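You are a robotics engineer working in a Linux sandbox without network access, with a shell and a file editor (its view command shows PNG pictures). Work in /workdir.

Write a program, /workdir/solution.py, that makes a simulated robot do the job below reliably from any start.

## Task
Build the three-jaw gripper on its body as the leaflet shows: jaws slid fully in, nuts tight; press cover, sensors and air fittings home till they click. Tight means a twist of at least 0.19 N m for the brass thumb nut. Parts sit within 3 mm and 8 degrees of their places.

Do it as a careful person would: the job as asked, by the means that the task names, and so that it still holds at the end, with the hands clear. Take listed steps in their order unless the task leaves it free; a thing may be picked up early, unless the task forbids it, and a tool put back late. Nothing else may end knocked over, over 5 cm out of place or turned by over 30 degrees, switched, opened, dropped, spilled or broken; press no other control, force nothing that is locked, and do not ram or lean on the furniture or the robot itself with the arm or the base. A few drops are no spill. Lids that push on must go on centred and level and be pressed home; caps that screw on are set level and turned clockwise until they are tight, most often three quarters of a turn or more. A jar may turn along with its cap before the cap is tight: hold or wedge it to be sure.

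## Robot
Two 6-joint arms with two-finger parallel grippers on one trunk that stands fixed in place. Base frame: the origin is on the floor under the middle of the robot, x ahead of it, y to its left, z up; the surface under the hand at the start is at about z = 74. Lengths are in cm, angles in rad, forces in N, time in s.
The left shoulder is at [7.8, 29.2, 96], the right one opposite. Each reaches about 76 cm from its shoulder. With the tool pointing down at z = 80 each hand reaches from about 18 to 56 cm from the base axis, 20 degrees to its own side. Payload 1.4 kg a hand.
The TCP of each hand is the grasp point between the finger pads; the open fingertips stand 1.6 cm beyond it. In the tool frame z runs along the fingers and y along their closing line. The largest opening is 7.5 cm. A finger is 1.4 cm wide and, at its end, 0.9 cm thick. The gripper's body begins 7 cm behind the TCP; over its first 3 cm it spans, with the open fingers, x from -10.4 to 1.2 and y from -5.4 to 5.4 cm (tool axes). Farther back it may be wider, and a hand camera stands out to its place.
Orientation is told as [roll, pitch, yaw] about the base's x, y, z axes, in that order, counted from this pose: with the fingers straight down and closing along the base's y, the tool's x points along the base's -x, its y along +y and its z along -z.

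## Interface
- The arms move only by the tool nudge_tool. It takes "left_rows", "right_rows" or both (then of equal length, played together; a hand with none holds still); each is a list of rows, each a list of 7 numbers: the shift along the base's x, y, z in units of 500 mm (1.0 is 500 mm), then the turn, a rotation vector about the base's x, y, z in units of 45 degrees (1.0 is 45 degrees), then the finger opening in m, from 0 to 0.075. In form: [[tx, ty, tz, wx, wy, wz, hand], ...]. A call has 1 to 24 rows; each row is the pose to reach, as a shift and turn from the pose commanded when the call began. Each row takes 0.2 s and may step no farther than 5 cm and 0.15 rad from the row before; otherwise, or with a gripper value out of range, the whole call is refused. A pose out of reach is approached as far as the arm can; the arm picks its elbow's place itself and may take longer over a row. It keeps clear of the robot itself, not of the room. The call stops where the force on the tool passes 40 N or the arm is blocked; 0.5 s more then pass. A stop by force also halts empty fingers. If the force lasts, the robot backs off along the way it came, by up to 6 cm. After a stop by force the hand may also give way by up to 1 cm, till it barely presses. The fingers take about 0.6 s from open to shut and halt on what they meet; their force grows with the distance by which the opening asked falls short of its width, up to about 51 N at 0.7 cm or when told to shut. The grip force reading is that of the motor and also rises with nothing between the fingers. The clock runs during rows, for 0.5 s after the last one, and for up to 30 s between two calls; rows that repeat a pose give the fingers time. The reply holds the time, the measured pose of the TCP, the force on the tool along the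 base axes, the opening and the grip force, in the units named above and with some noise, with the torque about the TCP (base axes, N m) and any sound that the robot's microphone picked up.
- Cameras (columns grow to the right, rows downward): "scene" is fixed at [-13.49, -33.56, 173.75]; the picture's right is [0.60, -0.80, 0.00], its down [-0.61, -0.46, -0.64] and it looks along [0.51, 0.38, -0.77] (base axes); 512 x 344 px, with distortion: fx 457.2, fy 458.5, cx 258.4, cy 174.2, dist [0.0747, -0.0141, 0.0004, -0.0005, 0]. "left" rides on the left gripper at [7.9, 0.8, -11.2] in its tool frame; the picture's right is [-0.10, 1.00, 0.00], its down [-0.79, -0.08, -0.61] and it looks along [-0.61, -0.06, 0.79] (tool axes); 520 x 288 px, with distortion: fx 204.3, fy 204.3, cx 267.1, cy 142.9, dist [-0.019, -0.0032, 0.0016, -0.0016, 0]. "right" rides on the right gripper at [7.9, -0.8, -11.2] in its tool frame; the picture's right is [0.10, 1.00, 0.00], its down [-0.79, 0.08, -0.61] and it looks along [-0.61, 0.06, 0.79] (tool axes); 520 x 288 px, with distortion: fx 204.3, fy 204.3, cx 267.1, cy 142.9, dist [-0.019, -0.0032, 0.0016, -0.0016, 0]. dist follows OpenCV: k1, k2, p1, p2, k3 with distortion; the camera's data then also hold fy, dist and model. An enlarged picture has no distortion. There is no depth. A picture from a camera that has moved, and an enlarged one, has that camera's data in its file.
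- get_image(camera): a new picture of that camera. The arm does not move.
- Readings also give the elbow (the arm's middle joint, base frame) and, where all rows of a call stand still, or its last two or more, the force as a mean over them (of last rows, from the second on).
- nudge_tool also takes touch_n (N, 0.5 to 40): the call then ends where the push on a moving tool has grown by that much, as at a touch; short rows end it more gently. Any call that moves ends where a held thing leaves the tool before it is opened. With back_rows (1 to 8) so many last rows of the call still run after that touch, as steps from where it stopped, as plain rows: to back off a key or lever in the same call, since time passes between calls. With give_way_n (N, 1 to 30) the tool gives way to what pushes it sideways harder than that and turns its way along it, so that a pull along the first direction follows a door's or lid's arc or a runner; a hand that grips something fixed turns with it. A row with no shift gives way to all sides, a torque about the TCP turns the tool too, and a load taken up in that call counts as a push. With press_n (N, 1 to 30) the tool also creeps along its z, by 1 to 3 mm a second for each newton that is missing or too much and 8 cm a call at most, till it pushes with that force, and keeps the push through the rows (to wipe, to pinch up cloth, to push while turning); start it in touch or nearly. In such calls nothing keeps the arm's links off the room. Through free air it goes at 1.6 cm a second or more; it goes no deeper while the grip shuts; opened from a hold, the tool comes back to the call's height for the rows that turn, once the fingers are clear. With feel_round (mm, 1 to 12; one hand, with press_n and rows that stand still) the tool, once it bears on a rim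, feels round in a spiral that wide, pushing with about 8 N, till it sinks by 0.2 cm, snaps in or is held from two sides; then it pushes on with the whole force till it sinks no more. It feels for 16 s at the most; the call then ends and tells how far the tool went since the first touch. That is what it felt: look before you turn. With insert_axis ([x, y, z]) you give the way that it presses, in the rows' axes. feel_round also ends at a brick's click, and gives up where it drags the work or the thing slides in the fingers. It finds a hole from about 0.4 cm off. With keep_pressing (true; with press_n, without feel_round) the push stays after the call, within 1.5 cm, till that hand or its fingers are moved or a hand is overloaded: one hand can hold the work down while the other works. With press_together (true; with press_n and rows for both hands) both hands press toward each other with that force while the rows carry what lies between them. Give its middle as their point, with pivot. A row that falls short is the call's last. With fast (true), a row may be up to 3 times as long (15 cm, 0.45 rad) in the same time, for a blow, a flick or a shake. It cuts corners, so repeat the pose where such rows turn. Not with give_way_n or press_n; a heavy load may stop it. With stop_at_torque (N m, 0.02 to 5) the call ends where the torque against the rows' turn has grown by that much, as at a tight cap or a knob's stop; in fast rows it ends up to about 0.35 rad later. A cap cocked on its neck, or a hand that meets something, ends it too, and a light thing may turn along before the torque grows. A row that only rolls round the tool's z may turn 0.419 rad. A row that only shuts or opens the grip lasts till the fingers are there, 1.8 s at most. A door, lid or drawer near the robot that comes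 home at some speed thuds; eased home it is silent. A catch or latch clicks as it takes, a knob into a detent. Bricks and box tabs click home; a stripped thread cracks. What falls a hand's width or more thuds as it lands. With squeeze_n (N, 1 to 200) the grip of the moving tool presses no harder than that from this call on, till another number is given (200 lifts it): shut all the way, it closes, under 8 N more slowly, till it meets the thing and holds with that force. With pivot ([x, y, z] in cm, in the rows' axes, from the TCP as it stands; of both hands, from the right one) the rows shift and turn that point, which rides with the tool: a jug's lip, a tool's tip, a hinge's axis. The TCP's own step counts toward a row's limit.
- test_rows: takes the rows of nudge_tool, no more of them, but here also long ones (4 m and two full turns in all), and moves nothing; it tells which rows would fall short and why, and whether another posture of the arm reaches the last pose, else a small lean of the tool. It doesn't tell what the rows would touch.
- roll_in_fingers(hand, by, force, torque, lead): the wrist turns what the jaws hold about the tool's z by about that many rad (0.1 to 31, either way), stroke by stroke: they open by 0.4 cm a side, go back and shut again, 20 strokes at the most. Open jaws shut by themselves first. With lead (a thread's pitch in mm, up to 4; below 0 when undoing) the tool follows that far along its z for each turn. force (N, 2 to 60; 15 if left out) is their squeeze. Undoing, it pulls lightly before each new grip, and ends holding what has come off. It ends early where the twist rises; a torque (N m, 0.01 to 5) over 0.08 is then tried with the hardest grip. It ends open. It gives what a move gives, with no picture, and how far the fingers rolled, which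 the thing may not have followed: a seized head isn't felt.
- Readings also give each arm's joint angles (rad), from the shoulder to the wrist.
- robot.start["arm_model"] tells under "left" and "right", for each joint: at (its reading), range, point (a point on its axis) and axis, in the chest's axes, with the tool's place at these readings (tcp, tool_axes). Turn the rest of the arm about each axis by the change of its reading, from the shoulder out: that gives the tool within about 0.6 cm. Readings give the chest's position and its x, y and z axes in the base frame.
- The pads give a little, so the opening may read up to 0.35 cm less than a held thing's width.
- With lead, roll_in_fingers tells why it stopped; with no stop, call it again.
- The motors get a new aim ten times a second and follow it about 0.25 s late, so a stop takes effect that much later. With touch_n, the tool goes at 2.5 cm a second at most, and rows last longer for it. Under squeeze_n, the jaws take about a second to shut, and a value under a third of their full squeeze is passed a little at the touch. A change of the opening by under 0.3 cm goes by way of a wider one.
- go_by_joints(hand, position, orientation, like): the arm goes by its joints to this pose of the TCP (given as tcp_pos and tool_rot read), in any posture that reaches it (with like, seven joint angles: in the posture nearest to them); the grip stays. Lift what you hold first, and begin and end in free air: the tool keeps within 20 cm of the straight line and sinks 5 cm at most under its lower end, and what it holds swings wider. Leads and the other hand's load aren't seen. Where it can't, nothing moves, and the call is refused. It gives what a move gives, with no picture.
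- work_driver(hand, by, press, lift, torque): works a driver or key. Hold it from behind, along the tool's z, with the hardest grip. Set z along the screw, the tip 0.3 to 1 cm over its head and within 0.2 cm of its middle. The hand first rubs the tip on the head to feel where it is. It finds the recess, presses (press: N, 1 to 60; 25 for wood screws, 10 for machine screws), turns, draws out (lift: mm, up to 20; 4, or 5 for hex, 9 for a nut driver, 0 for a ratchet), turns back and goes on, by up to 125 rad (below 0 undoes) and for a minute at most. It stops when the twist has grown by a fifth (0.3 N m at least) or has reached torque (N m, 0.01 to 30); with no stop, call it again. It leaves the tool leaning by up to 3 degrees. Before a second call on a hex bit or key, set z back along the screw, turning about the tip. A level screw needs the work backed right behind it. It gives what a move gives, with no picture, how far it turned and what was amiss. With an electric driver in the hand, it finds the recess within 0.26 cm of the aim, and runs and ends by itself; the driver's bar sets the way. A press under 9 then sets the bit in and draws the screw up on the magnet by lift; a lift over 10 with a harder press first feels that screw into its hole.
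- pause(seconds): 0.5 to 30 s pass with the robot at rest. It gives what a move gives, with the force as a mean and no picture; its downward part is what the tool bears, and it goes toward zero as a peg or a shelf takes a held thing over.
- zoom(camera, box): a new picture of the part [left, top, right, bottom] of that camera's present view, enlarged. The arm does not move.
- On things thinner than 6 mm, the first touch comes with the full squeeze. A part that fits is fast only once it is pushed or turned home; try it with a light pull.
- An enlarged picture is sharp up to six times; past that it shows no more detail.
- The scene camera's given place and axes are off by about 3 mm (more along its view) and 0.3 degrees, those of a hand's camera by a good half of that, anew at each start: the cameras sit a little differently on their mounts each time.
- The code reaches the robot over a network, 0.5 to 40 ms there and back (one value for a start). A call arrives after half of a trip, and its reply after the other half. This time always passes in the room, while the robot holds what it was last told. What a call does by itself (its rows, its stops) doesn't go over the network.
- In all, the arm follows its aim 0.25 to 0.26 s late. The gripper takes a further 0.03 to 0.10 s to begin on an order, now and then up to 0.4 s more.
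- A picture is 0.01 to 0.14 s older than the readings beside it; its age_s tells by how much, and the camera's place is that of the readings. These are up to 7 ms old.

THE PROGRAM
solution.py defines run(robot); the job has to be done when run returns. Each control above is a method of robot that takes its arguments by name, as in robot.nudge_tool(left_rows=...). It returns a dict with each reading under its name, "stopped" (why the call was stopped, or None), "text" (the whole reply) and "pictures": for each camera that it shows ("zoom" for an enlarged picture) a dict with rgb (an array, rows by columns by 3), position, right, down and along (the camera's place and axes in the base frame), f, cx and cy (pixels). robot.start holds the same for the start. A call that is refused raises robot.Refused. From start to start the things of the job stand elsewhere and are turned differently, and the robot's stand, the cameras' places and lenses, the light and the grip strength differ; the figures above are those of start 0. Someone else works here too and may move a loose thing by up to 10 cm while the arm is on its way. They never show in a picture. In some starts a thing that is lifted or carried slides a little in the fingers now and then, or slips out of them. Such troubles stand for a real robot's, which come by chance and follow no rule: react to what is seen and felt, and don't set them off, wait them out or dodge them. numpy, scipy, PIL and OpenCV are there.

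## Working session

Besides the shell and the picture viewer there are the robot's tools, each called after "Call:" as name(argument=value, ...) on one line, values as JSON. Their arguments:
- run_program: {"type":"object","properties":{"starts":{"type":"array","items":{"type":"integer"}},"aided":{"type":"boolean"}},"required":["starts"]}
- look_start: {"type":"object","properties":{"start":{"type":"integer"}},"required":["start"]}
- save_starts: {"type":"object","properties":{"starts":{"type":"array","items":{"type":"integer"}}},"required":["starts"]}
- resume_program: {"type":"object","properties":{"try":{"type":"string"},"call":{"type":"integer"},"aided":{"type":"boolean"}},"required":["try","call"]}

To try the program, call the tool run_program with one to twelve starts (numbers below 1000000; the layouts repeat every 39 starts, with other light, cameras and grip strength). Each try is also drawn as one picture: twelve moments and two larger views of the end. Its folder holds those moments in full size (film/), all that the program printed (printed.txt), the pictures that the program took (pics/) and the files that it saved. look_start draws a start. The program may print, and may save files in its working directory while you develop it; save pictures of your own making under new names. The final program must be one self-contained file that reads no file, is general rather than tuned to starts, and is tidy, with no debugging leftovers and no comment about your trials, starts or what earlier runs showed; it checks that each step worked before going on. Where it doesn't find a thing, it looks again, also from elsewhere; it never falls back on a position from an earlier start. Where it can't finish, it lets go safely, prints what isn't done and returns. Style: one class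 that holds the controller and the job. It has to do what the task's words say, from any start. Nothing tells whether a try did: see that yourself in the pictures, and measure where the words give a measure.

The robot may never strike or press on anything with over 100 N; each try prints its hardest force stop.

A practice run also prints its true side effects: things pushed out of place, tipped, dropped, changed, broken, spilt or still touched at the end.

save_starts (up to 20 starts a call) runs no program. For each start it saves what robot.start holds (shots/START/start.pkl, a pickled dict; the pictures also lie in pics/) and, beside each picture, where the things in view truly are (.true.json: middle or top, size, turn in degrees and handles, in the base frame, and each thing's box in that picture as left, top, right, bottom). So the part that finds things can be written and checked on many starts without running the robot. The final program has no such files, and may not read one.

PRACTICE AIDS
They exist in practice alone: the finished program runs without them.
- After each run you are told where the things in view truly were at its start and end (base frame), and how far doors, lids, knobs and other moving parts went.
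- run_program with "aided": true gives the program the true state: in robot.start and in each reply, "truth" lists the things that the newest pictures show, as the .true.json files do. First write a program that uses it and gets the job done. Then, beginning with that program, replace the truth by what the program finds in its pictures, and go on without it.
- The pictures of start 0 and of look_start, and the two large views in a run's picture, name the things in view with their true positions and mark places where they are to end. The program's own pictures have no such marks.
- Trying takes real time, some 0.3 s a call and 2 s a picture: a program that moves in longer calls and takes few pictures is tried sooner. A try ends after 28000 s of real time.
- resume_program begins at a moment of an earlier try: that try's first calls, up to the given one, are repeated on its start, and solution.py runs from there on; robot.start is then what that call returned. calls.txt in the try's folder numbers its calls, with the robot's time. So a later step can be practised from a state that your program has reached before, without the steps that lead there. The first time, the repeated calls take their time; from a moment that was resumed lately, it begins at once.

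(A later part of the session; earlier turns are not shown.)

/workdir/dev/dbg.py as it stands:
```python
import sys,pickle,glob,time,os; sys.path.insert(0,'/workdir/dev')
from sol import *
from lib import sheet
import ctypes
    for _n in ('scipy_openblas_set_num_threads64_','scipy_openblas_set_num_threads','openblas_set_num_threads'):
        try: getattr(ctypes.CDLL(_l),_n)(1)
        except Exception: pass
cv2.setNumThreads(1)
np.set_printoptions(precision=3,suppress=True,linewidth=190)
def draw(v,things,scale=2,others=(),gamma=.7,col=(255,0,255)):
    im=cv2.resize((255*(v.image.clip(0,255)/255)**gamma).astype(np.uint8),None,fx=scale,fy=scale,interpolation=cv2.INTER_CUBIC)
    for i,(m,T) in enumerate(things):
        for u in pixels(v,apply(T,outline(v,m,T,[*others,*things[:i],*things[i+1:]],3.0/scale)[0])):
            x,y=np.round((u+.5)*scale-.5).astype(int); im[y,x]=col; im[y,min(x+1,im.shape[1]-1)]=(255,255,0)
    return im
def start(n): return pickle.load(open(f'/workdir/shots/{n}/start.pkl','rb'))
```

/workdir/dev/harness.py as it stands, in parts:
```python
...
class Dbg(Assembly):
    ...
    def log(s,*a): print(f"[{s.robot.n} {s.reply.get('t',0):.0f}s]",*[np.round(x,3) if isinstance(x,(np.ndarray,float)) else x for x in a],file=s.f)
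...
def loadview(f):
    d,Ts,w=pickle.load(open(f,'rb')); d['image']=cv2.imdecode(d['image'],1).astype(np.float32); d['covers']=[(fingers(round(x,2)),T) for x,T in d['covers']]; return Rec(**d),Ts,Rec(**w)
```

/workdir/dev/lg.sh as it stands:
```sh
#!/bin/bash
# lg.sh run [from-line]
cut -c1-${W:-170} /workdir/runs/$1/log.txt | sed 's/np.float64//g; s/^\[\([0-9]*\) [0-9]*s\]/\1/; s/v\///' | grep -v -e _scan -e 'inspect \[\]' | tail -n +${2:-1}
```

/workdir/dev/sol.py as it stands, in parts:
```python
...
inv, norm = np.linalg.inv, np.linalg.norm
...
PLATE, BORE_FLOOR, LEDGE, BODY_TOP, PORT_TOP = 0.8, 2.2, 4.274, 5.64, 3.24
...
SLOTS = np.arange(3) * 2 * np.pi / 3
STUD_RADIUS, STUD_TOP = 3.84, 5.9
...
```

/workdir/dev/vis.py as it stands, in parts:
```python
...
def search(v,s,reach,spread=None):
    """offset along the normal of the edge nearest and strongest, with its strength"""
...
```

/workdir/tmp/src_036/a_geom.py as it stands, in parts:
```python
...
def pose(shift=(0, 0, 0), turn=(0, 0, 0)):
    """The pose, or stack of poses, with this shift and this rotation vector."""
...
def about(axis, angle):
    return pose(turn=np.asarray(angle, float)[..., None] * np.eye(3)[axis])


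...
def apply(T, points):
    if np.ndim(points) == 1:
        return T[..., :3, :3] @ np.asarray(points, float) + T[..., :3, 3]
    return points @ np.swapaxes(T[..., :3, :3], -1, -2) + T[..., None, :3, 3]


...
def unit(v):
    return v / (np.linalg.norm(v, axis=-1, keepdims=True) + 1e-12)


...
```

```bash
cd /workdir; cat > tmp/t6.py <<'E'
import sys; sys.path.insert(0,'/workdir/dev')
from harness import *
import re
np.set_printoptions(linewidth=200,suppress=True,precision=2)
for r in sorted(glob.glob('/workdir/runs/037_start*')):
    L=open(r+'/log.txt').read().split('\n'); groups=[]; last=None; held=None
    for l in L:
        m=re.search(r'v/(\d+_body)',l)
        if m: last=m[1]
        m=re.search(r'v/(\d+_held)',l)
        if m: held=m[1]
        m=re.search(r'TRIAL (\d) \((.*?)\) (\w+) land \[(.*?)\] \[(.*?)\] slide \[(.*?)\] push \[(.*?)\] \[(.*?)\] (.*)',l)
        if m:
            if not groups or groups[-1][0]!=last: groups.append((last,held,int(m[1]),[]))
            groups[-1][3].append((m[3],np.array(m[4].split(),float),np.array(m[7].split(),float),eval(m[9])))
    for b,h,slot,tr in groups:
        v,Ts,w=loadview(f'{r}/v/{b}.pkl'); seat=Ts[0]@about(2,SLOTS[slot])@pose((STUD_RADIUS,0,LEDGE))
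        ray=unit(np.array([1.5,0,.5])-apply(inv(seat),v.T[:3,3]))
        ok=[t for t in tr if t[1][2]>-.55 and t[1][0]>3.7]
        z=np.median([t[1][2] for t in ok]) if ok else np.nan
        face=[p[0] for t in ok for _,p in t[3][1:] if p[0]>3 and p[2]>-.6]
        yin=[t[2][1] for t in ok if t[0]=='IN']+[t[3][-1][1][1]-0.06*t[3][-1][0] for t in ok if t[0]=='SW']
        print(r[-2:],b,h,slot,'ray',ray,'pred',ray/ray[2]*z,'obs',np.array([np.median(face)-3.61 if face else np.nan,np.median(yin) if yin else np.nan,z]),len(ok))
E
python3 tmp/t6.py 2>/dev/null
```

```text
44 070_body 069_held 1 ray [-0.66  0.33 -0.67] pred [-0.27  0.13 -0.27] obs [-0.25  0.17 -0.27] 4
44 074_body 073_held 1 ray [-0.66  0.34 -0.67] pred [-0.21  0.11 -0.21] obs [-0.3  -0.02 -0.21] 1
44 089_body 088_held 2 ray [ 0.05  0.72 -0.69] pred [ 0.    0.02 -0.02] obs [-0.24  0.17 -0.02] 2
44 093_body 092_held 2 ray [ 0.15  0.72 -0.68] pred [nan nan nan] obs [nan nan nan] 0
44 118_body 117_held 2 ray [ 0.09  0.75 -0.65] pred [ 0.03  0.3  -0.27] obs [  nan  0.02 -0.27] 2
44 122_body 121_held 2 ray [ 0.07  0.75 -0.66] pred [ 0.04  0.37 -0.32] obs [  nan  0.09 -0.32] 4
44 147_body 146_held 2 ray [ 0.07  0.74 -0.67] pred [ 0.03  0.28 -0.25] obs [  nan  0.   -0.25] 3
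44 151_body 150_held 2 ray [ 0.05  0.74 -0.67] pred [ 0.02  0.27 -0.24] obs [  nan  0.03 -0.24] 5
44 183_body 182_held 0 ray [ 0.25 -0.83 -0.5 ] pred [ 0.18 -0.61 -0.37] obs [-0.16 -0.38 -0.37] 5
44 187_body 186_held 0 ray [ 0.27 -0.82 -0.51] pred [ 0.19 -0.58 -0.36] obs [-0.08 -0.41 -0.36] 3
49 081_body 080_held 1 ray [ 0.08 -0.72 -0.69] pred [ 0.03 -0.31 -0.3 ] obs [  nan -0.03 -0.3 ] 3
49 085_body 084_held 1 ray [ 0.07 -0.72 -0.69] pred [ 0.03 -0.34 -0.33] obs [ 0.04 -0.05 -0.33] 5
49 097_body 096_held 2 ray [-0.43  0.76 -0.48] pred [-0.31  0.55 -0.34] obs [-0.31  0.13 -0.34] 4
49 101_body 100_held 2 ray [-0.38  0.78 -0.5 ] pred [-0.19  0.39 -0.25] obs [-0.25  0.15 -0.25] 3
49 135_body 134_held 0 ray [ 0.91 -0.13 -0.4 ] pred [ 1.04 -0.15 -0.45] obs [  nan  4.22 -0.45] 1
49 140_body 139_held 0 ray [ 0.89 -0.23 -0.39] pred [ 0.97 -0.25 -0.42] obs [  nan  4.02 -0.42] 2
49 154_body 153_held 0 ray [ 0.75  0.37 -0.55] pred [ 0.38  0.19 -0.28] obs [  nan -4.48 -0.28] 5
49 158_body 157_held 0 ray [ 0.74  0.37 -0.56] pred [ 0.21  0.11 -0.16] obs [-0.19  0.39 -0.16] 5
55 073_body 072_held 1 ray [-0.22 -0.61 -0.76] pred [-0.05 -0.14 -0.18] obs [  nan  0.11 -0.18] 1
55 077_body 076_held 1 ray [ 0.04 -0.65 -0.75] pred [nan nan nan] obs [nan nan nan] 0
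55 095_body 094_held 1 ray [-0.75 -0.12 -0.65] pred [-0.44 -0.07 -0.39] obs [-0.24   nan -0.39] 2
55 099_body 098_held 1 ray [-0.75 -0.11 -0.65] pred [-0.25 -0.04 -0.22] obs [-0.15  0.03 -0.22] 4
60 046_body 045_held 1 ray [-0.39 -0.55 -0.74] pred [-0.12 -0.16 -0.22] obs [-0.31 -0.15 -0.22] 5
60 050_body 049_held 1 ray [-0.34 -0.58 -0.74] pred [-0.07 -0.12 -0.15] obs [  nan  0.01 -0.15] 4
60 069_body 068_held 1 ray [-0.68  0.34 -0.65] pred [-0.28  0.14 -0.27] obs [-0.15  0.09 -0.27] 3
60 073_body 072_held 1 ray [-0.67  0.34 -0.66] pred [-0.21  0.1  -0.2 ] obs [ 0.32  0.15 -0.2 ] 2
65 041_body 040_held 1 ray [-0.82 -0.01 -0.57] pred [0.23 0.   0.16] obs [-0.05 -0.01  0.16] 5
65 045_body 044_held 1 ray [-0.83 -0.02 -0.55] pred [0.29 0.01 0.19] obs [-0.06  0.15  0.19] 5
65 069_body 068_held 2 ray [ 0.21  0.83 -0.51] pred [ 0.13  0.51 -0.31] obs [-0.1   0.44 -0.31] 5
65 073_body 072_held 2 ray [ 0.39  0.76 -0.52] pred [ 0.22  0.42 -0.29] obs [ 0.02  0.47 -0.29] 3
75 062_body 061_held 1 ray [-0.8  -0.3  -0.52] pred [-0.32 -0.12 -0.21] obs [-0.26  0.32 -0.21] 3
75 066_body 065_held 1 ray [-0.85 -0.14 -0.51] pred [0.2  0.03 0.12] obs [ nan 0.17 0.12] 1
75 085_body 084_held 1 ray [-0.7  -0.57 -0.44] pred [-0.65 -0.53 -0.41] obs [-0.52 -0.03 -0.41] 2
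75 089_body 088_held 1 ray [-0.68 -0.58 -0.44] pred [-0.63 -0.53 -0.41] obs [-0.44 -0.01 -0.41] 5
```

```bash
cd /workdir; cat > tmp/t7.py <<'E'
import sys; sys.path.insert(0,'/workdir/dev')
from harness import *
import re
R={}; 
for r in sorted(glob.glob('/workdir/runs/036_start*')):
    L=open(r+'/log.txt').read().split('\n'); last=None
    for i,l in enumerate(L):
        m=re.search(r'v/(\d+_between)',l)
        if m: last=m[1]
        m=re.search(r'gripped (\w+) (\w+)',l)
        if m and last:
            d,Ts,w=pickle.load(open(f'{r}/v/{last}.pkl','rb')); T=Ts[0]; last=None
            h=[re.search(r'v/(\d+_held)',x) for x in L[i+1:i+2]]
            dz=np.nan
            if h[0]:
                d2,T2,_=pickle.load(open(f'{r}/v/{h[0][1]}.pkl','rb')); tw=re.search(r'\[(.*?)\]',L[i+1].split(']',1)[1]); dz=float(tw[1].split()[2])
            if T[2,2]>.99 and T[2,3]<74.6: R.setdefault(m[1],[]).append((T[2,3]-74,dz))
for k,v in R.items(): v=np.array(v); print(k,len(v),'z',np.median(v[:,0]).round(2),v[:,0].std().round(2),'held-between',np.nanmedian(v[:,1]).round(2))
E
python3 tmp/t7.py; for k in ring piston jaw cover block sleeve nut fitting sensor; do echo -n "$k done z: "; cat runs/036_start*/log.txt | grep "_done $k" | sed 's/.*\[//; s/\]//' | awk '{print $3}' | sort -n | awk '{a[NR]=$1} END{print NR, a[int(NR*.2)+1], a[int(NR/2)+1], a[int(NR*.8)+1]}'; done; cat runs/036_start*/log.txt | grep "_body" | grep "\[.*\[" | sed 's/.*\[//; s/\]//' | awk '{print $3}' | sort -n | awk '{a[NR]=$1} END{print "body z", NR, a[int(NR*.2)+1], a[int(NR/2)+1], a[int(NR*.8)+1]}'
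```

```text
ring 11 z 0.05 0.14 held-between -0.0
piston 13 z -0.1 0.19 held-between -0.01
jaw 62 z -0.13 0.16 held-between 0.0
cover 10 z 0.02 0.21 held-between -0.01
block 37 z -0.11 0.19 held-between -0.02
sleeve 23 z -0.03 0.19 held-between 0.0
nut 24 z -0.08 0.14 held-between 0.04
fitting 15 z -0.05 0.13 held-between 0.0
sensor 9 z -0.08 0.22 held-between -0.03
ring done z: 12 0.027 0.051 0.11
piston done z: 11 -0.042 0.024 0.065
jaw done z: 32 -0.139 -0.074 -0.029
cover done z: 9 0.09 0.106 0.184
block done z: 26 -0.123 -0.095 -0.06
sleeve done z: 25 -0.001 0.044 0.09
nut done z: 175 0.088 0.373 0.591
fitting done z: 13 -0.022 -0.014 0.041
sensor done z: 8 -0.104 -0.034 0.028
body z 824 -0.036 0.034 0.103
```

```bash
cd /workdir; cat > tmp/t8.py <<'E'
import glob,re,sys,numpy as np
for r in sorted(glob.glob(f'/workdir/runs/037_start*')):
    for l in open(r+'/log.txt'):
        m=re.search(r'TRIAL (\d) \((.*?)\) (\w+) land \[(.*?)\] \[(.*?)\] slide \[(.*?)\] push \[(.*?)\] \[(.*?)\] (.*)',l)
        if m and m[3]=='no' and float(m[7].split()[2])>-.6 and m[2].endswith(('0, 4','0, 2')):
            print(r[-2:],m[1],m[2].replace(' ',''),'|',' '.join(m[4].split()),'|',' '.join(m[7].split()),'|',' '.join(f"{p[0]:.2f},{p[1]:.2f},{p[2]:.2f}" for s,p in eval(m[9])).replace('0.','.'))
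E
python3 tmp/t8.py
```

```text
44 2 0,0,4 | 4.06 -0.06 0.29 | 3.34 -0.36 0.18 | 3.36,-.05,.22 3.38,-.52,.14 3.35,.47,.25 3.37,-.73,.08 3.34,.11,.30 3.41,-1.19,.08
44 0 0,0,4 | 4.09 0.08 -0.34 | 3.29 0.14 -0.47 | 3.37,.24,-.50 3.41,.06,-.41 3.49,.68,-.53 3.43,.03,-.35 3.52,1.30,-.56 3.44,-.11,-.31
44 0 0.15,0,4 | 4. 0.18 -0.37 | 3.3 0.2 -0.47 | 3.38,.36,-.50 3.41,.14,-.41 3.47,.63,-.53 3.43,-.12,-.38 3.53,.99,-.55 3.43,-.31,-.35
44 0 -0.15,0,4 | 3.96 -0.2 -0.35 | 3.29 -0.13 -0.52 | 3.35,-.03,-.48 3.38,-.22,-.44 3.50,.34,-.52 3.45,-.31,-.35 3.55,.94,-.56 3.43,-.40,-.34
44 0 0.3,0,4 | 3.89 0.12 -0.41 | 3.29 0.14 -0.5 | 3.39,.24,-.51 3.45,.05,-.43 3.44,.50,-.55 3.45,-.00,-.38 3.56,.92,-.58 3.42,-.31,-.33
55 1 0,0,4 | 4.07 -0.01 -0.34 | 3.82 0.35 -0.28 | 3.35,.62,-.24 3.35,.35,-.26 3.37,.71,-.29 3.39,.18,-.25 3.38,.82,-.30 3.34,.10,-.24
60 1 0.15,0,4 | 4.04 0.16 -0.23 | 3.35 0.32 -0.19 | 3.32,.51,-.23 3.39,.25,-.20 3.30,1.30,-.26 3.38,.00,-.13 3.15,2.51,-.19 3.31,-.55,-.06
60 1 0.3,0,4 | 4.18 0.27 -0.31 | 3.97 0.29 -0.21 | 3.97,.45,-.21 3.95,.10,-.23 3.41,1.07,-.16 3.46,.18,-.17 3.41,1.12,-.15 3.46,.11,-.17
65 1 0.3,0,4 | 3.89 0.32 0.18 | 3.51 0.39 0.23 | 3.55,.50,.20 3.60,.20,.21 3.52,.57,.20 3.74,-.09,.21 3.53,1.14,.22 3.56,-.47,.27
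75 1 0.15,0,4 | 4.14 0.17 -0.23 | 3.33 0.48 -0.11 | 3.37,.60,-.16 3.42,.30,-.16 3.37,.72,-.16 3.53,.05,-.12 3.35,1.57,-.17 3.25,-.31,-.06
75 1 0,0,4 | 4.06 0. -0.42 | 3.72 0.1 -0.4 | 3.20,.58,-.39 3.13,.43,-.33 3.17,.78,-.46 3.16,.37,-.30 3.18,1.21,-.48 3.01,-.34,-.20
```

```bash
cd /workdir; cat > tmp/t9.py <<'E'
import glob,re,sys,numpy as np
R={}
for r in sorted(glob.glob(f'/workdir/runs/{sys.argv[1]}_start*')):
    cur=None
    for l in open(r+'/log.txt'):
        m=re.search(r'gripped (\w+)',l)
        if m: cur=[r[-2:]]; R.setdefault(m[1],[]).append(cur)
        if cur is not None and (' dip ' in l or ' probe ' in l): cur.append(l.split(']',1)[1].strip())
for k,v in R.items():
    v=[c for c in v if len(c)>1]
    if v: print(k,[sum('dip' in x for x in c) for c in v])
for k,v in R.items():
    for c in v:
        if sum('probe' in x for x in c)>2: print(k,c[0],' '.join(re.sub(r'\s+',' ',x).replace('0.','.').replace('dip ','').replace('probe','P') for x in c[1:16]))
E
python3 tmp/t9.py 036; W=150 dev/lg.sh 036_start55 | awk '$1>=423 && $1<=445' | grep -v -e dip -e probe | head -12
```

```text
ring [1, 1, 2, 1, 1, 1, 1, 1, 1, 1, 1, 1]
piston [1, 4, 2, 1, 1, 1, 3, 3, 1, 1, 4]
cover [1, 1, 1, 2, 1, 1, 2, 1, 1, 1]
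block [1, 1, 2, 1, 1, 1, 1, 21, 1, 15, 1, 4, 1, 1, 1, 2, 2, 1, 2, 3, 1, 1, 6, 1, 1, 5, 1]
sleeve [1, 1, 1, 2, 7, 1, 1, 3, 1, 1, 2, 1, 1, 3, 3, 1, 1, 1, 1, 2, 1, 1, 1, 2]
nut [1, 5, 2, 1, 1, 1, 1, 1, 1, 1, 2, 2, 1, 1, 1, 1, 1, 1, 1, 3, 1, 1, 1, 1]
fitting [1, 3, 1, 1, 1, 1, 1, 1, 3, 9, 1, 1, 1]
sensor [2, 12, 4, 2, 1, 1, 1, 1]
piston 46 (0, 0) [-.327 -.026 -.367] P [-.315 -.023 -.366] (0, 0) [-.204 -.08 -.406] P [-.204 -.07 -.416] (0, 0) [-.354 .077 -.374] P [-.31 .181 -.397] (.12, 0) [-.157 .167 -1.151] P [-.11 .051 -1.482]
piston 66 (0, 0) [-.145 .1 -.467] P [-.071 -.025 -.526] (0, 0) [-.017 .081 -.488] P [-.067 .156 -.528] (0, 0) [-.092 .156 -.868] P [-.071 .195 -1.137]
block 55 (0, 0) [ .036 -.081 -.381] P [ .08 -.053 -.355] (0, 0) [ .128 -.061 -.339] (0, 0) [ .049 -.116 -.325] (0, 0) [ .178 .048 -.305] (0, 0) [-.147 .028 -.328] (0, 0) [ .087 -.017 -.342] P [ .159 .059 -.373] (.12, 0) [ .166 .112 -.329] (.12, 0) [-.036 -.267 -.332] (.12, 0) [ .043 .079 -.38 ] P [ .137 .068 -.38 ] (-.12, 0) [ .04 -.166 -.345] P [ .046 -.012 -.395] (0, 0) [ .135 -.042 -.351]
block 55 (0, 0) [-.068 .048 -.185] P [-.047 .098 -.216] (0, 0) [-.091 .047 -.177] (0, 0) [-.027 .024 -.207] P [-.024 .037 -.207] (0, 0) [-.005 -.064 -.589] P [ .059 -.026 -.929]
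block 66 (0, 0) [-.081 -.016 -.188] P [-.033 -.003 -.18 ] (0, 0) [-.08 -.021 -.199] P [-.044 .003 -.172] (0, 0) [-.064 -.035 -1.038] P [-.04 -.028 -1.158]
block 71 (0, 0) [ .026 .004 -.085] P [ .097 .091 -.106] (0, 0) [ .187 .088 -.118] (0, 0) [ .117 -.086 -.104] (0, 0) [ .011 .003 -.085] P [-.067 .062 -.164] (0, 0) [ .185 .08 -.104] (0, 0) [ .024 -.028 -.475] P [-.009 .096 -.853]
block 74 (0, 0) [ .048 -.059 -.247] P [ .057 -.072 -.256] (0, 0) [ .067 -.072 -.266] (0, 0) [ .001 -.01 -.25 ] P [-.043 -.055 -.283] (0, 0) [-.033 .066 -.205] P [-.067 -.03 -.227] (.12, 0) [ .14 .034 -.588] P [ .119 -.124 -.997]
sensor 52 (0, 0) [ .259 -.009 -.187] (0, 0) [-.01 -.061 -.177] P [-.034 -.012 -.259] (0, 0) [ .091 -.089 -.168] (0, 0) [ .008 .12 -.198] (0, 0) [-.193 -.054 -.176] (0, 0) [ .1 .007 -.216] (0, 0) [ .002 -.068 -.219] P [ .043 .098 -.312] (.12, 0) [-.009 .274 -.256] (.12, 0) [ .144 -.239 -.194] (.12, 0) [ .212 .063 -.224] (.12, 0) [-.098 -.162 -.258] (-.12, 0) [ .001 -.034 -.244] P [-.055 -.007 -.982]
423 188_held 0.685 0.647 [-0.027 -0.014 -0.016 -0.004  0.008 -0.016] [-0.006 -0.014  1.183]
423 bring 0.54 [42.972 -5.065 79.674]
425 189_held 0.76 0.759 [ 0.599 -0.053 -0.522 -0.001  0.009  0.   ] [-0.339 -0.068  1.904]
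426 190_body 0.793 [0.175 0.146 0.052 0.007 0.007 0.008]
426 191_stack 0.777 [ 0.047  0.012 -0.003  0.001 -0.001  0.006]
428 192_held 0.754 0.758 [-0.     0.001 -0.001  0.     0.001  0.   ] [-0.338 -0.067  1.905]
429 193_body 0.766 [ 0.086  0.062  0.024  0.01   0.001 -0.002]
429 194_stack 0.806 [ 0.044  0.032 -0.005 -0.001  0.     0.005]
437 195_held 0.759 0.766 [-0.     0.001  0.002  0.001 -0.001  0.   ] [-0.339 -0.066  1.903]
438 196_body 0.766 [0.092 0.194 0.005 0.007 0.01  0.005]
438 197_stack 0.854 [ 0.084 -0.012 -0.006  0.    -0.     0.001]
440 198_held 0.744 0.733 [-0.001 -0.     0.    -0.     0.     0.   ] [-0.338 -0.066  1.903]
```

```bash
cd /workdir; wc -l src/*.py; cat src/a_geom.py src/b_parts.py
```

```text
   260 src/a_geom.py
    83 src/b_parts.py
   243 src/c_vision.py
    88 src/d_detect.py
   351 src/e_robot.py
   373 src/f_map.py
   329 src/g_skills.py
   158 src/h_job.py
  1885 total
"""Builds the three-jaw gripper of the leaflet. Lengths are in cm, angles in rad.

Every part is known by a small mesh. It is found by its colour and located by fitting the mesh's edges to a
picture. The arms' joint offsets are calibrated on the gripper's body, and each part is measured again in the
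hand, together with its place, before it is put in.
"""
from functools import lru_cache
from itertools import product
from types import SimpleNamespace

import cv2
import numpy as np
from scipy.optimize import least_squares
from scipy.spatial.transform import Rotation

TABLE = 74.0
HANDS = ("left", "right")
UP = np.array([0.0, 0.0, 1.0])
DOWN = np.diag([-1.0, 1.0, -1.0, 1.0])
Rec = type("Rec", (SimpleNamespace,), {"__eq__": object.__eq__, "__ne__": object.__ne__, "__hash__": object.__hash__})


# ---------------------------------------------------------------------------------------------------- poses

def pose(shift=(0, 0, 0), turn=(0, 0, 0)):
    """The pose, or stack of poses, with this shift and this rotation vector."""
    shift, turn = np.broadcast_arrays(np.asarray(shift, float), np.asarray(turn, float))
    T = np.zeros(shift.shape[:-1] + (4, 4))
    T[..., :3, :3] = Rotation.from_rotvec(turn.reshape(-1, 3).copy()).as_matrix().reshape(T[..., :3, :3].shape)
    T[..., :3, 3], T[..., 3, 3] = shift, 1
    return T


def about(axis, angle):
    return pose(turn=np.asarray(angle, float)[..., None] * np.eye(3)[axis])


def lift(height):
    return pose(np.asarray(height, float)[..., None] * UP)


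def apply(T, points):
    if np.ndim(points) == 1:
        return T[..., :3, :3] @ np.asarray(points, float) + T[..., :3, 3]
    return points @ np.swapaxes(T[..., :3, :3], -1, -2) + T[..., None, :3, 3]


def twist(T):
    return np.concatenate([T[..., :3, 3], Rotation.from_matrix(T[..., :3, :3]).as_rotvec()], -1)


def unit(v):
    return v / (np.linalg.norm(v, axis=-1, keepdims=True) + 1e-12)


def swing(a, b):
    """The shortest rotation vector that takes direction a to direction b."""
    return unit(np.cross(a, b)) * np.arctan2(np.linalg.norm(np.cross(a, b)), np.dot(a, b))


def righted(T, point, axis):
    """The pose turned about a point of its own, so that its z lies along the axis."""
    at = apply(T, point)
    return pose(at) @ pose(turn=swing(T[:3, 2], axis)) @ pose(-at) @ T


inv, norm = np.linalg.inv, np.linalg.norm


# ------------------------------------------------------------------------------------------------- the arms
# An arm has a base and joint offsets. Its joints truly stand off their readings by these offsets and by a sag; at
# the REFERENCE angles the tool is where it is read.

ARM_BASE = {"left": np.array([6, 30, 96.02]), "right": np.array([6, -30, 96.02])}
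SHOULDER, UPPER_ARM, FOREARM, WRIST, TCP = 2.0, 26.4, 25.224, 7.4, np.array([4.4, 0, 16.63])
JOINT_MIN = np.array([-2.5, -1.536, 0.12, -4.437, -1.536, -2.059])
JOINT_MAX = np.array([2.5, 2.059, 2.81, -1.365, 1.536, 2.059])
REFERENCE = np.array([0, 0.55, 1.942, -2.492, 0, 0])
USUAL_OFFSETS, OFFSET_SPREAD = np.array([(0, -0.015, 0.017, 0, 0, 0), (0.008, 0.012, 0.01, 0.05, 0.025, 0.045)])


def sag(q):
    """How far the links' weight bends the shoulder and the wrist beyond their readings."""
    lever = np.sin(np.cumsum(q[..., 1:4], -1)) - np.sin(np.cumsum(REFERENCE[1:4]))
    return lever @ np.array([(0, 0.0146, 0, 0, 0, 0), (0, 0.0048, 0, 0, 0, 0), (0, 0, 0, -0.0157, 0, 0)])


def linkage(hand, offsets=np.zeros(6)):
    arm = Rec(base=ARM_BASE[hand], offsets=offsets)
    arm.base = arm.base + (forward(arm, REFERENCE) - forward(arm, REFERENCE + offsets))[:3, 3]
    return arm


def true_angles(arm, read):
    return read + arm.offsets + sag(read)


def read_angles(arm, true):
    return true - arm.offsets - sag(true - arm.offsets - sag(true - arm.offsets))


def forward(arm, q):
    """The tool's pose for azimuth, shoulder, elbow, wrist pitch, wrist lean and roll."""
    azimuth, shoulder, elbow, wrist, lean, roll = np.moveaxis(q, -1, 0)
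    links = ((UPPER_ARM, shoulder), (FOREARM, shoulder + elbow), (WRIST, shoulder + elbow + wrist + np.pi))
    out = SHOULDER + sum(length * np.sin(angle) for length, angle in links)
    up = sum(length * np.cos(angle) for length, angle in links)
    return (pose(arm.base) @ about(2, azimuth) @ pose(np.stack([out, 0 * out, up], -1))
            @ about(1, shoulder + elbow + wrist) @ about(0, lean) @ about(2, roll) @ DOWN @ pose(TCP))


def backward(arm, X):
    """The joint angles for a pose of the tool, and by how much they stay inside their ranges."""
    centre = apply(X, -TCP) - arm.base
    azimuth = np.arctan2(centre[..., 1], centre[..., 0])
    R = about(2, -azimuth) @ X @ DOWN
    pitch, lean = np.arctan2(R[..., 0, 2], R[..., 2, 2]), -np.arcsin(np.clip(R[..., 1, 2], -1, 1))
    roll = np.arctan2(R[..., 1, 0], R[..., 1, 1])
    out = np.hypot(centre[..., 0], centre[..., 1]) + WRIST * np.sin(pitch) - SHOULDER
    up = centre[..., 2] + WRIST * np.cos(pitch)
    bend = (out ** 2 + up ** 2 - UPPER_ARM ** 2 - FOREARM ** 2) / (2 * UPPER_ARM * FOREARM)
    elbow = np.arccos(np.clip(bend, -1, 1))
    shoulder = np.arctan2(out, up) - np.arctan2(FOREARM * np.sin(elbow), UPPER_ARM + FOREARM * np.cos(elbow))
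    q = np.stack([azimuth, shoulder, elbow, pitch - shoulder - elbow, lean, roll], -1)
    low, high = JOINT_MIN + np.maximum(arm.offsets, 0), JOINT_MAX + np.minimum(arm.offsets, 0)
    room = np.minimum(q - low, high - q) * (1, 1, 0.5, 1, 1, 1)
    return q, room.min(-1) - np.maximum(bend - 1, 0)


def jacobian(arm, q, point):
    """How a point that rides with the tool shifts, and how the tool turns, with each joint."""
    X, moved = forward(arm, q), forward(arm, q + 1e-5 * np.eye(6))
    return np.hstack([apply(moved, point) - apply(X, point), twist(moved @ inv(X))[:, 3:]]).T / 1e-5


# --------------------------------------------------------------------------------------------------- shapes
# A solid's hull is a list of upright boxes with rounded corners: middle, half sizes, corner radius.

def loft(rings, colour="grey", hull=(), tube=False):
    rings = np.asarray(rings, float)
    count, around = rings.shape[:2]
    i, j = np.meshgrid(np.arange(count if tube else count - 1), np.arange(around), indexing="ij")
    a, b, c, d = [(m % count * around + n % around).ravel()
                  for m, n in ((i, j), (i, j + 1), (i + 1, j + 1), (i + 1, j))]
    faces = [np.c_[a, b, c], np.c_[a, c, d]]
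    if not tube:
        k = np.arange(1, around - 1)
        faces += [np.c_[0 * k, k + 1, k], np.c_[0 * k, k, k + 1] + (count - 1) * around]
    points, faces = rings.reshape(-1, 3), np.vstack(faces)
    if np.linalg.det(points[faces]).sum() < 0:
        faces = faces[:, ::-1]
    return Rec(points=points, faces=faces, colour=colour, hull=list(hull))


def lathe(profile, colour="grey", at=(0, 0), sides=24, tube=False):
    angle = np.arange(sides) * 2 * np.pi / sides
    rings = [np.c_[at[0] + r * np.cos(angle), at[1] + r * np.sin(angle), 0 * angle + z] for r, z in profile]
    low, high = min(z for _, z in profile), max(z for _, z in profile)
    hull = [(*at, (z0 + z1) / 2, r0, r0, (z1 - z0) / 2 + 0.05, r0)
            for (r0, z0), (r1, z1) in zip(profile, profile[1:]) if r0 == r1 and z1 - z0 > 0.05 * (high - low) + 0.02]
    return loft(rings, colour, hull, tube)


def box(x0, x1, y0, y1, z0, z1, colour="grey", nose=None):
    outline = [(x0, y0), (x1, y0), (x1, y1), (x0, y1)]
    if nose:
        outline = [(x0, y0 + nose[1]), (x0 + nose[0], y0), *outline[1:3], (x0 + nose[0], y1), (x0, y1 - nose[1])]
    hull = [((x0 + x1) / 2, (y0 + y1) / 2, (z0 + z1) / 2, (x1 - x0) / 2, (y1 - y0) / 2, (z1 - z0) / 2, 0)]
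    return loft([[(x, y, z) for x, y in outline] for z in (z0, z1)], colour, hull)


def sector(inner, outer, gap, z0, z1, start):
    def arc(r, z):
        angle = start + np.linspace(np.arcsin(gap / r), 2 * np.pi / 3 - np.arcsin(gap / r), 12)
        return np.c_[r * np.cos(angle), r * np.sin(angle), 0 * angle + z]
    hull = [(0, 0, (z0 + z1) / 2, outer, outer, (z1 - z0) / 2, outer)] if start == 0 else []
    return loft(np.stack([arc(inner, z0), arc(outer, z0), arc(outer, z1), arc(inner, z1)], 1), hull=hull)


def placed(solids, T):
    return [Rec(points=apply(T, s.points), faces=s.faces, colour=s.colour, hull=[]) for s in solids]


def mesh(solids):
    """Solids joined into one shape, with the edges that can show in a picture."""
    first = np.cumsum([0] + [len(s.points) for s in solids])
    points = np.vstack([s.points for s in solids])
    faces = np.vstack([s.faces + k for s, k in zip(solids, first)])
    normals = unit(np.cross(points[faces[:, 1]] - points[faces[:, 0]], points[faces[:, 2]] - points[faces[:, 0]]))
    edges = np.sort(np.vstack([faces[:, [0, 1]], faces[:, [1, 2]], faces[:, [2, 0]]]), 1)
    order = np.lexsort(edges.T)
    edges, sides = edges[order][::2], (order % len(faces)).reshape(-1, 2)
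    bend = (normals[sides[:, 0]] * normals[sides[:, 1]]).sum(1)
    bent = bend < 0.99999
    return Rec(solids=solids, points=points, faces=faces, normals=normals, edges=edges[bent], sides=sides[bent],
               crease=bend[bent] < 0.9, colours=np.concatenate([[s.colour] * len(s.faces) for s in solids]),
               centres=np.vstack([[s.points.mean(0)] * len(s.faces) for s in solids]),
               hull=np.array([h for s in solids for h in s.hull]).reshape(-1, 7),
               middle=(points.min(0) + points.max(0)) / 2, radius=norm(np.ptp(points, axis=0)) / 2)


def box_distance(a, b):
    """The signed distance from a rectangle, for a point that lies this far beyond two of its sides."""
    return np.sqrt(np.maximum(a, 0) ** 2 + np.maximum(b, 0) ** 2) + np.minimum(np.maximum(a, b), 0)


def distance(points, things, near=3.0):
    """For each stack of points, how far it stays from the nearest of the things, up to `near`."""
    least = np.full(len(points), float(near))
    flat = np.ascontiguousarray(points.reshape(-1, 3).T, np.float32)
    for shape, T in things:
        corners = apply(T, shape.points)
        low, high = np.float32([corners.min(0) - near, corners.max(0) + near])[..., None]
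        close = np.flatnonzero(((flat > low) & (flat < high)).all(0))
        if len(close):
            local, hull = np.float32(T[:3, :3].T @ (flat[:, close] - T[:3, 3:])), np.float32(shape.hull.T[..., None])
            x, y, z = np.abs(local[:, None] - hull[:3]) - hull[3:6]
            gap = box_distance(box_distance(x + hull[6], y + hull[6]) - hull[6], z)
            np.minimum.at(least, close // points.shape[1], gap.min(0).astype(float))
    return least


# ------------------------------------------------------------------------------------------------- the hand
# A finger looks like FINGER (sections along the tool's z: z, its two edges along x, its thickness) and touches
# things like STAIRS (boxes that reach back from z: z, the far edge along x, the thickness).

FINGER = np.array([(1.53, -0.46, 0.60, 0.27), (0.51, -1.44, 0.59, 0.47), (-1.2, -2.58, 0.62, 0.75),
                   (-4.0, -4.47, 0.64, 1.9), (-6.8, -6.0, 1.4, 2.3)])
STAIRS = ((1.6, -0.85, 0.75), (0.3, -3.5, 0.9), (-1.5, -5.1, 1.6), (-3.5, -8.5, 2.4), (-4.95, -10.4, 2.4))
PAD, TIP, CAMERA = np.array([(0.0, 0.0, 1.1), (0.0, 0.0, 1.6), (7.9, 0.0, -11.2)])


@lru_cache(64)
def fingers(width, palm=True):
    y = width / 2
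    solids = [loft([[(a, s * y, z), (b, s * y, z), (b, s * (y + t), z), (a, s * (y + 0.1), z)]
                    for z, a, b, t in FINGER]) for s in (-1, 1)]
    return mesh(solids + [box(-10.4, 1.4, -6.2, 6.2, -10, -6.6)] * palm)


@lru_cache(64)
def hand_shape(width):
    boxes = [box(back, 0.7, *sorted((side * width / 2, side * (width / 2 + thick))), -7, z)
             for z, back, thick in STAIRS for side in (-1, 1)]
    return mesh(boxes + [box(-10.4, 1.4, -5.6, 5.6, -10, -6.5)])


@lru_cache(64)
def hand_points(width):
    """Points on the fingers, the gripper's body and the camera."""
    def grid(*ranges):
        return np.stack(np.meshgrid(*[np.linspace(*r) for r in ranges]), -1).reshape(-1, 3)
    finger = np.vstack([grid((back, 0.7, int(min((0.7 - back) / 0.9 + 2, 8))),
                             (width / 2, width / 2 + thick, 2 + (thick > 1)), (z, z - 0.8, 1 + (z > 0)))
                        for z, back, thick in STAIRS])
    body = grid((-10.4, 1.4, 7), (-5.6, 5.6, 7), (-6.6, -6.6, 1)), grid((-10.4, 1.4, 3), (-5.6, 5.6, 3), (-10, -18, 2))
    camera = apply(pose(CAMERA, (0, -0.66, 0)), grid((-2.4, 2.4, 4), (-3, 3, 4), (-2.6, 0.4, 2)))
    return np.vstack([finger, finger * (1, -1, 1), *body, camera])


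# ------------------------------------------------------------------------------------------------ the parts
# The body's frame: the origin on the table under the bore, x away from the ports.

PLATE, BORE_FLOOR, LEDGE, BODY_TOP, PORT_TOP = 0.8, 2.2, 4.274, 5.64, 3.24
PORT_X, FITTING_PORTS, SENSOR_PORTS = -7.99, (-1.3, 1.3), (-3.9, 3.9)
SLOTS = np.arange(3) * 2 * np.pi / 3
STUD_RADIUS, STUD_TOP = 3.84, 5.9

BODY = mesh([box(-9.76, 6.55, -7.12, 7.12, 0, PLATE), box(-9.357, -5.847, -5.263, 5.263, PLATE, PORT_TOP),
             lathe([(5.78, PLATE), (5.78, LEDGE), (2.09, LEDGE), (2.09, BORE_FLOOR)], sides=48)]
            + [sector(2.14, 4.99, gap, z0, z1, start) for start in SLOTS
               for gap, z0, z1 in ((1.133, LEDGE, 4.917), (0.747, 4.917, BODY_TOP))]
            + [lathe([(1.1, PORT_TOP), (1.1, PORT_TOP + 0.01), (0.506, PORT_TOP + 0.01), (0.506, PORT_TOP)],
                     "print", (PORT_X, y), tube=True) for y in FITTING_PORTS + SENSOR_PORTS])
RACK = mesh([box(4.6, 8.4, -34, -12.5, 0, 2.2)])
LEAFLET = mesh([loft([[(0, y, 0), (13.5, y, 27.3), (19.4, y, 0)] for y in (-21, 21)], "print",
                     [(9.7 + z / 4, 0, z / 2 + 0.7, 9.7 - z / 4, 21, z / 2 + 0.7, 0) for z in range(0, 28, 2)])])
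STAND = mesh([box(-10, 16.6, -44, 44, 72, 85.7), box(-10, 15, -8, 8, 85, 130)]
             + [lathe([(5, 85), (5, 102)], at=base[:2]) for base in ARM_BASE.values()])


def kind(name, count, colour, solids, axial=True):
    return Rec(name=name, count=count, colour=colour, shape=mesh(solids), axial=axial)


RING = kind("ring", 1, "red", [
    lathe([(0.89, 0), (1.84, 0), (1.95, 0.11), (1.95, 1.09), (1.84, 1.2), (0.89, 1.2)], "red", sides=32, tube=True)])
PISTON = kind("piston", 1, "grey", [
    lathe([(1.8, 0), (2.0, 0.3), (2.0, 0.7), (1.32, 0.7), (1.32, 2.1), (0.59, 2.1), (0.59, 3.4)], sides=32)])
JAW = kind("jaw", 3, "grey", [
    box(-2.52, 1.24, -1.05, 1.05, 0, 0.6, nose=(0.27, 0.12)), box(-2.52, 1.24, -0.68, 0.68, 0.6, 1.26, nose=(0.2, 0.12)),
    box(-1.33, 1.23, -0.68, 0.68, 1.26, 1.75), lathe([(0.29, 1.75), (0.29, 5.8), (0.2, STUD_TOP)], sides=16)], False)
COVER = kind("cover", 1, "grey", [
    lathe([(2.3, 0), (2.3, 1.04), (2.22, 1.12), (1.89, 1.12), (1.89, 1.32), (1.81, 1.4)], sides=40)])
BLOCK = kind("block", 3, "blue", [
    box(-1.21, 2.19, -1.1, 1.1, 0.18, 1.36, "blue"), box(1.34, 2.19, -1.1, 1.1, 1.36, 2.31, "blue"),
    box(-1.21, 2.19, -1.1, -0.75, 0, 0.18, "blue"), box(-1.21, 2.19, 0.75, 1.1, 0, 0.18, "blue"),
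    lathe([(0.34, 1.36), (0.34, 1.365), (0.33, 1.365), (0.33, 1.36)], "blue", sides=16, tube=True)], False)
SLEEVE = kind("sleeve", 3, "green", [
    lathe([(0.33, 0), (0.93, 0), (1, 0.07), (1, 2.13), (0.93, 2.2), (0.41, 2.2), (0.33, 2.12)], "green", tube=True)])
NUT = kind("nut", 3, "brass", [
    lathe([(0.31, 0), (0.6, 0), (0.6, 0.41), (1.18, 0.41), (1.18, 1.4), (0.31, 1.4)], "brass", tube=True)])
FITTING = kind("fitting", 2, "blue", [
    lathe([(0.42, 0), (0.5, 0.08), (0.5, 1.3), (0.8, 1.3), (0.8, 2.12)]),
    lathe([(0.75, 2.12), (0.75, 3.9), (0.65, 4.0), (0.28, 4.0), (0.28, 3.5)], "blue")])
SENSOR = kind("sensor", 2, "orange", [
    lathe([(0.32, 0), (0.4, 0.08), (0.4, 1.28), (0.65, 1.28), (0.65, 2.1)]),
    lathe([(0.69, 2.1), (0.69, 4.53), (0.61, 4.61)], "orange"), lathe([(0.4, 4.61), (0.4, 5.32), (0.32, 5.4)])])
KINDS = (RING, PISTON, JAW, COVER, BLOCK, SLEEVE, NUT, FITTING, SENSOR)


def resting(kind, *downs):
    """The part's poses on a level surface, with each of these directions of its own pointing down."""
    turns = [about(0, np.pi) if down[2] == 1 else pose(turn=swing(unit(np.array(down, float)), -UP)) for down in downs]
    return [lift(-apply(T, kind.shape.points)[:, 2].min()) @ T for T in turns]


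RING.rests = resting(RING, -UP, (1, 0, 0))
PISTON.rests = resting(PISTON, -UP, (0.9, 0, 0.44))
JAW.rests = resting(JAW, -UP, (0, 1, 0.14), (0, -1, 0.14), (1, 0, 0), (-0.9, 0, 0.44))
COVER.rests = resting(COVER, -UP, (1, 0, 0))
BLOCK.rests = resting(BLOCK, -UP, (1, 0, 0), (-1, 0, 0), (0, 1, 0), (0, -1, 0), (-0.35, 0, 0.94))
SLEEVE.rests = resting(SLEEVE, -UP, (1, 0, 0))
NUT.rests = resting(NUT, -UP, (1, 0, 0), UP, (0.58, 0, -0.81))
FITTING.rests = resting(FITTING, -UP, (1, 0, 0.025))
SENSOR.rests = resting(SENSOR, -UP, (1, 0, 0))

# Where a part may be pinched: the pads' point on it, its width there, the turns about its axis (None: any) and the
# fingers' pitches in degrees. The steep ones serve to turn round and stand up a part that has fallen over.
USUAL = (-45, -38, -32, -25, -15, -5, 5, 12, 18, 24, 30, 36, 42, 48, 53, 58, 63)
STEEP, ACROSS, FROM_BELOW = (-70, -63, -55, -46, -38), (-95, 80), (-135, -128, -120, -110)
RING.holds = [((0, 0, 1.15), 3.9, None, USUAL[:7]), ((0.05, 0, 1.27), 3.9, None, (12, 18)),
              ((0.2, 0, 1.38), 3.9, None, (24, 30, 36, 42)), ((0, 0, 1.15), 3.9, None, (55, 63))]
PISTON.holds = [((0, 0, 2.95), 1.18, None, USUAL), ((0, 0, 1.75), 2.64, None, STEEP)]
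JAW.holds = [((0, 0, 2.75), 0.6, None, USUAL), ((0, 0, 4.0), 0.6, None, STEEP + ACROSS + (58, 63))]
COVER.holds = [((0, 0, 0.95), 4.6, None, USUAL), ((-0.4, 0, 1.0), 4.6, None, (45, 48))]
BLOCK.holds = [((0.2, 0, 1.05), 2.2, (0, np.pi), USUAL + ACROSS), ((0.5, 0, 0.6), 2.2, (0, np.pi), FROM_BELOW),
               ((0.49, 0, 1.05), 3.4, (np.pi / 2, -np.pi / 2), USUAL + ACROSS)]
SLEEVE.holds = [((0, 0, 1.6), 2.0, None, USUAL + ACROSS)]
NUT.holds = [((0, 0, 1.05), 2.4, None, USUAL), ((0, 0, 0.7), 2.4, None, FROM_BELOW)]
FITTING.holds = [((0, 0, 3.2), 1.5, None, USUAL + ACROSS)]
SENSOR.holds = [((0, 0, 3.9), 1.38, None, USUAL + ACROSS)]
```

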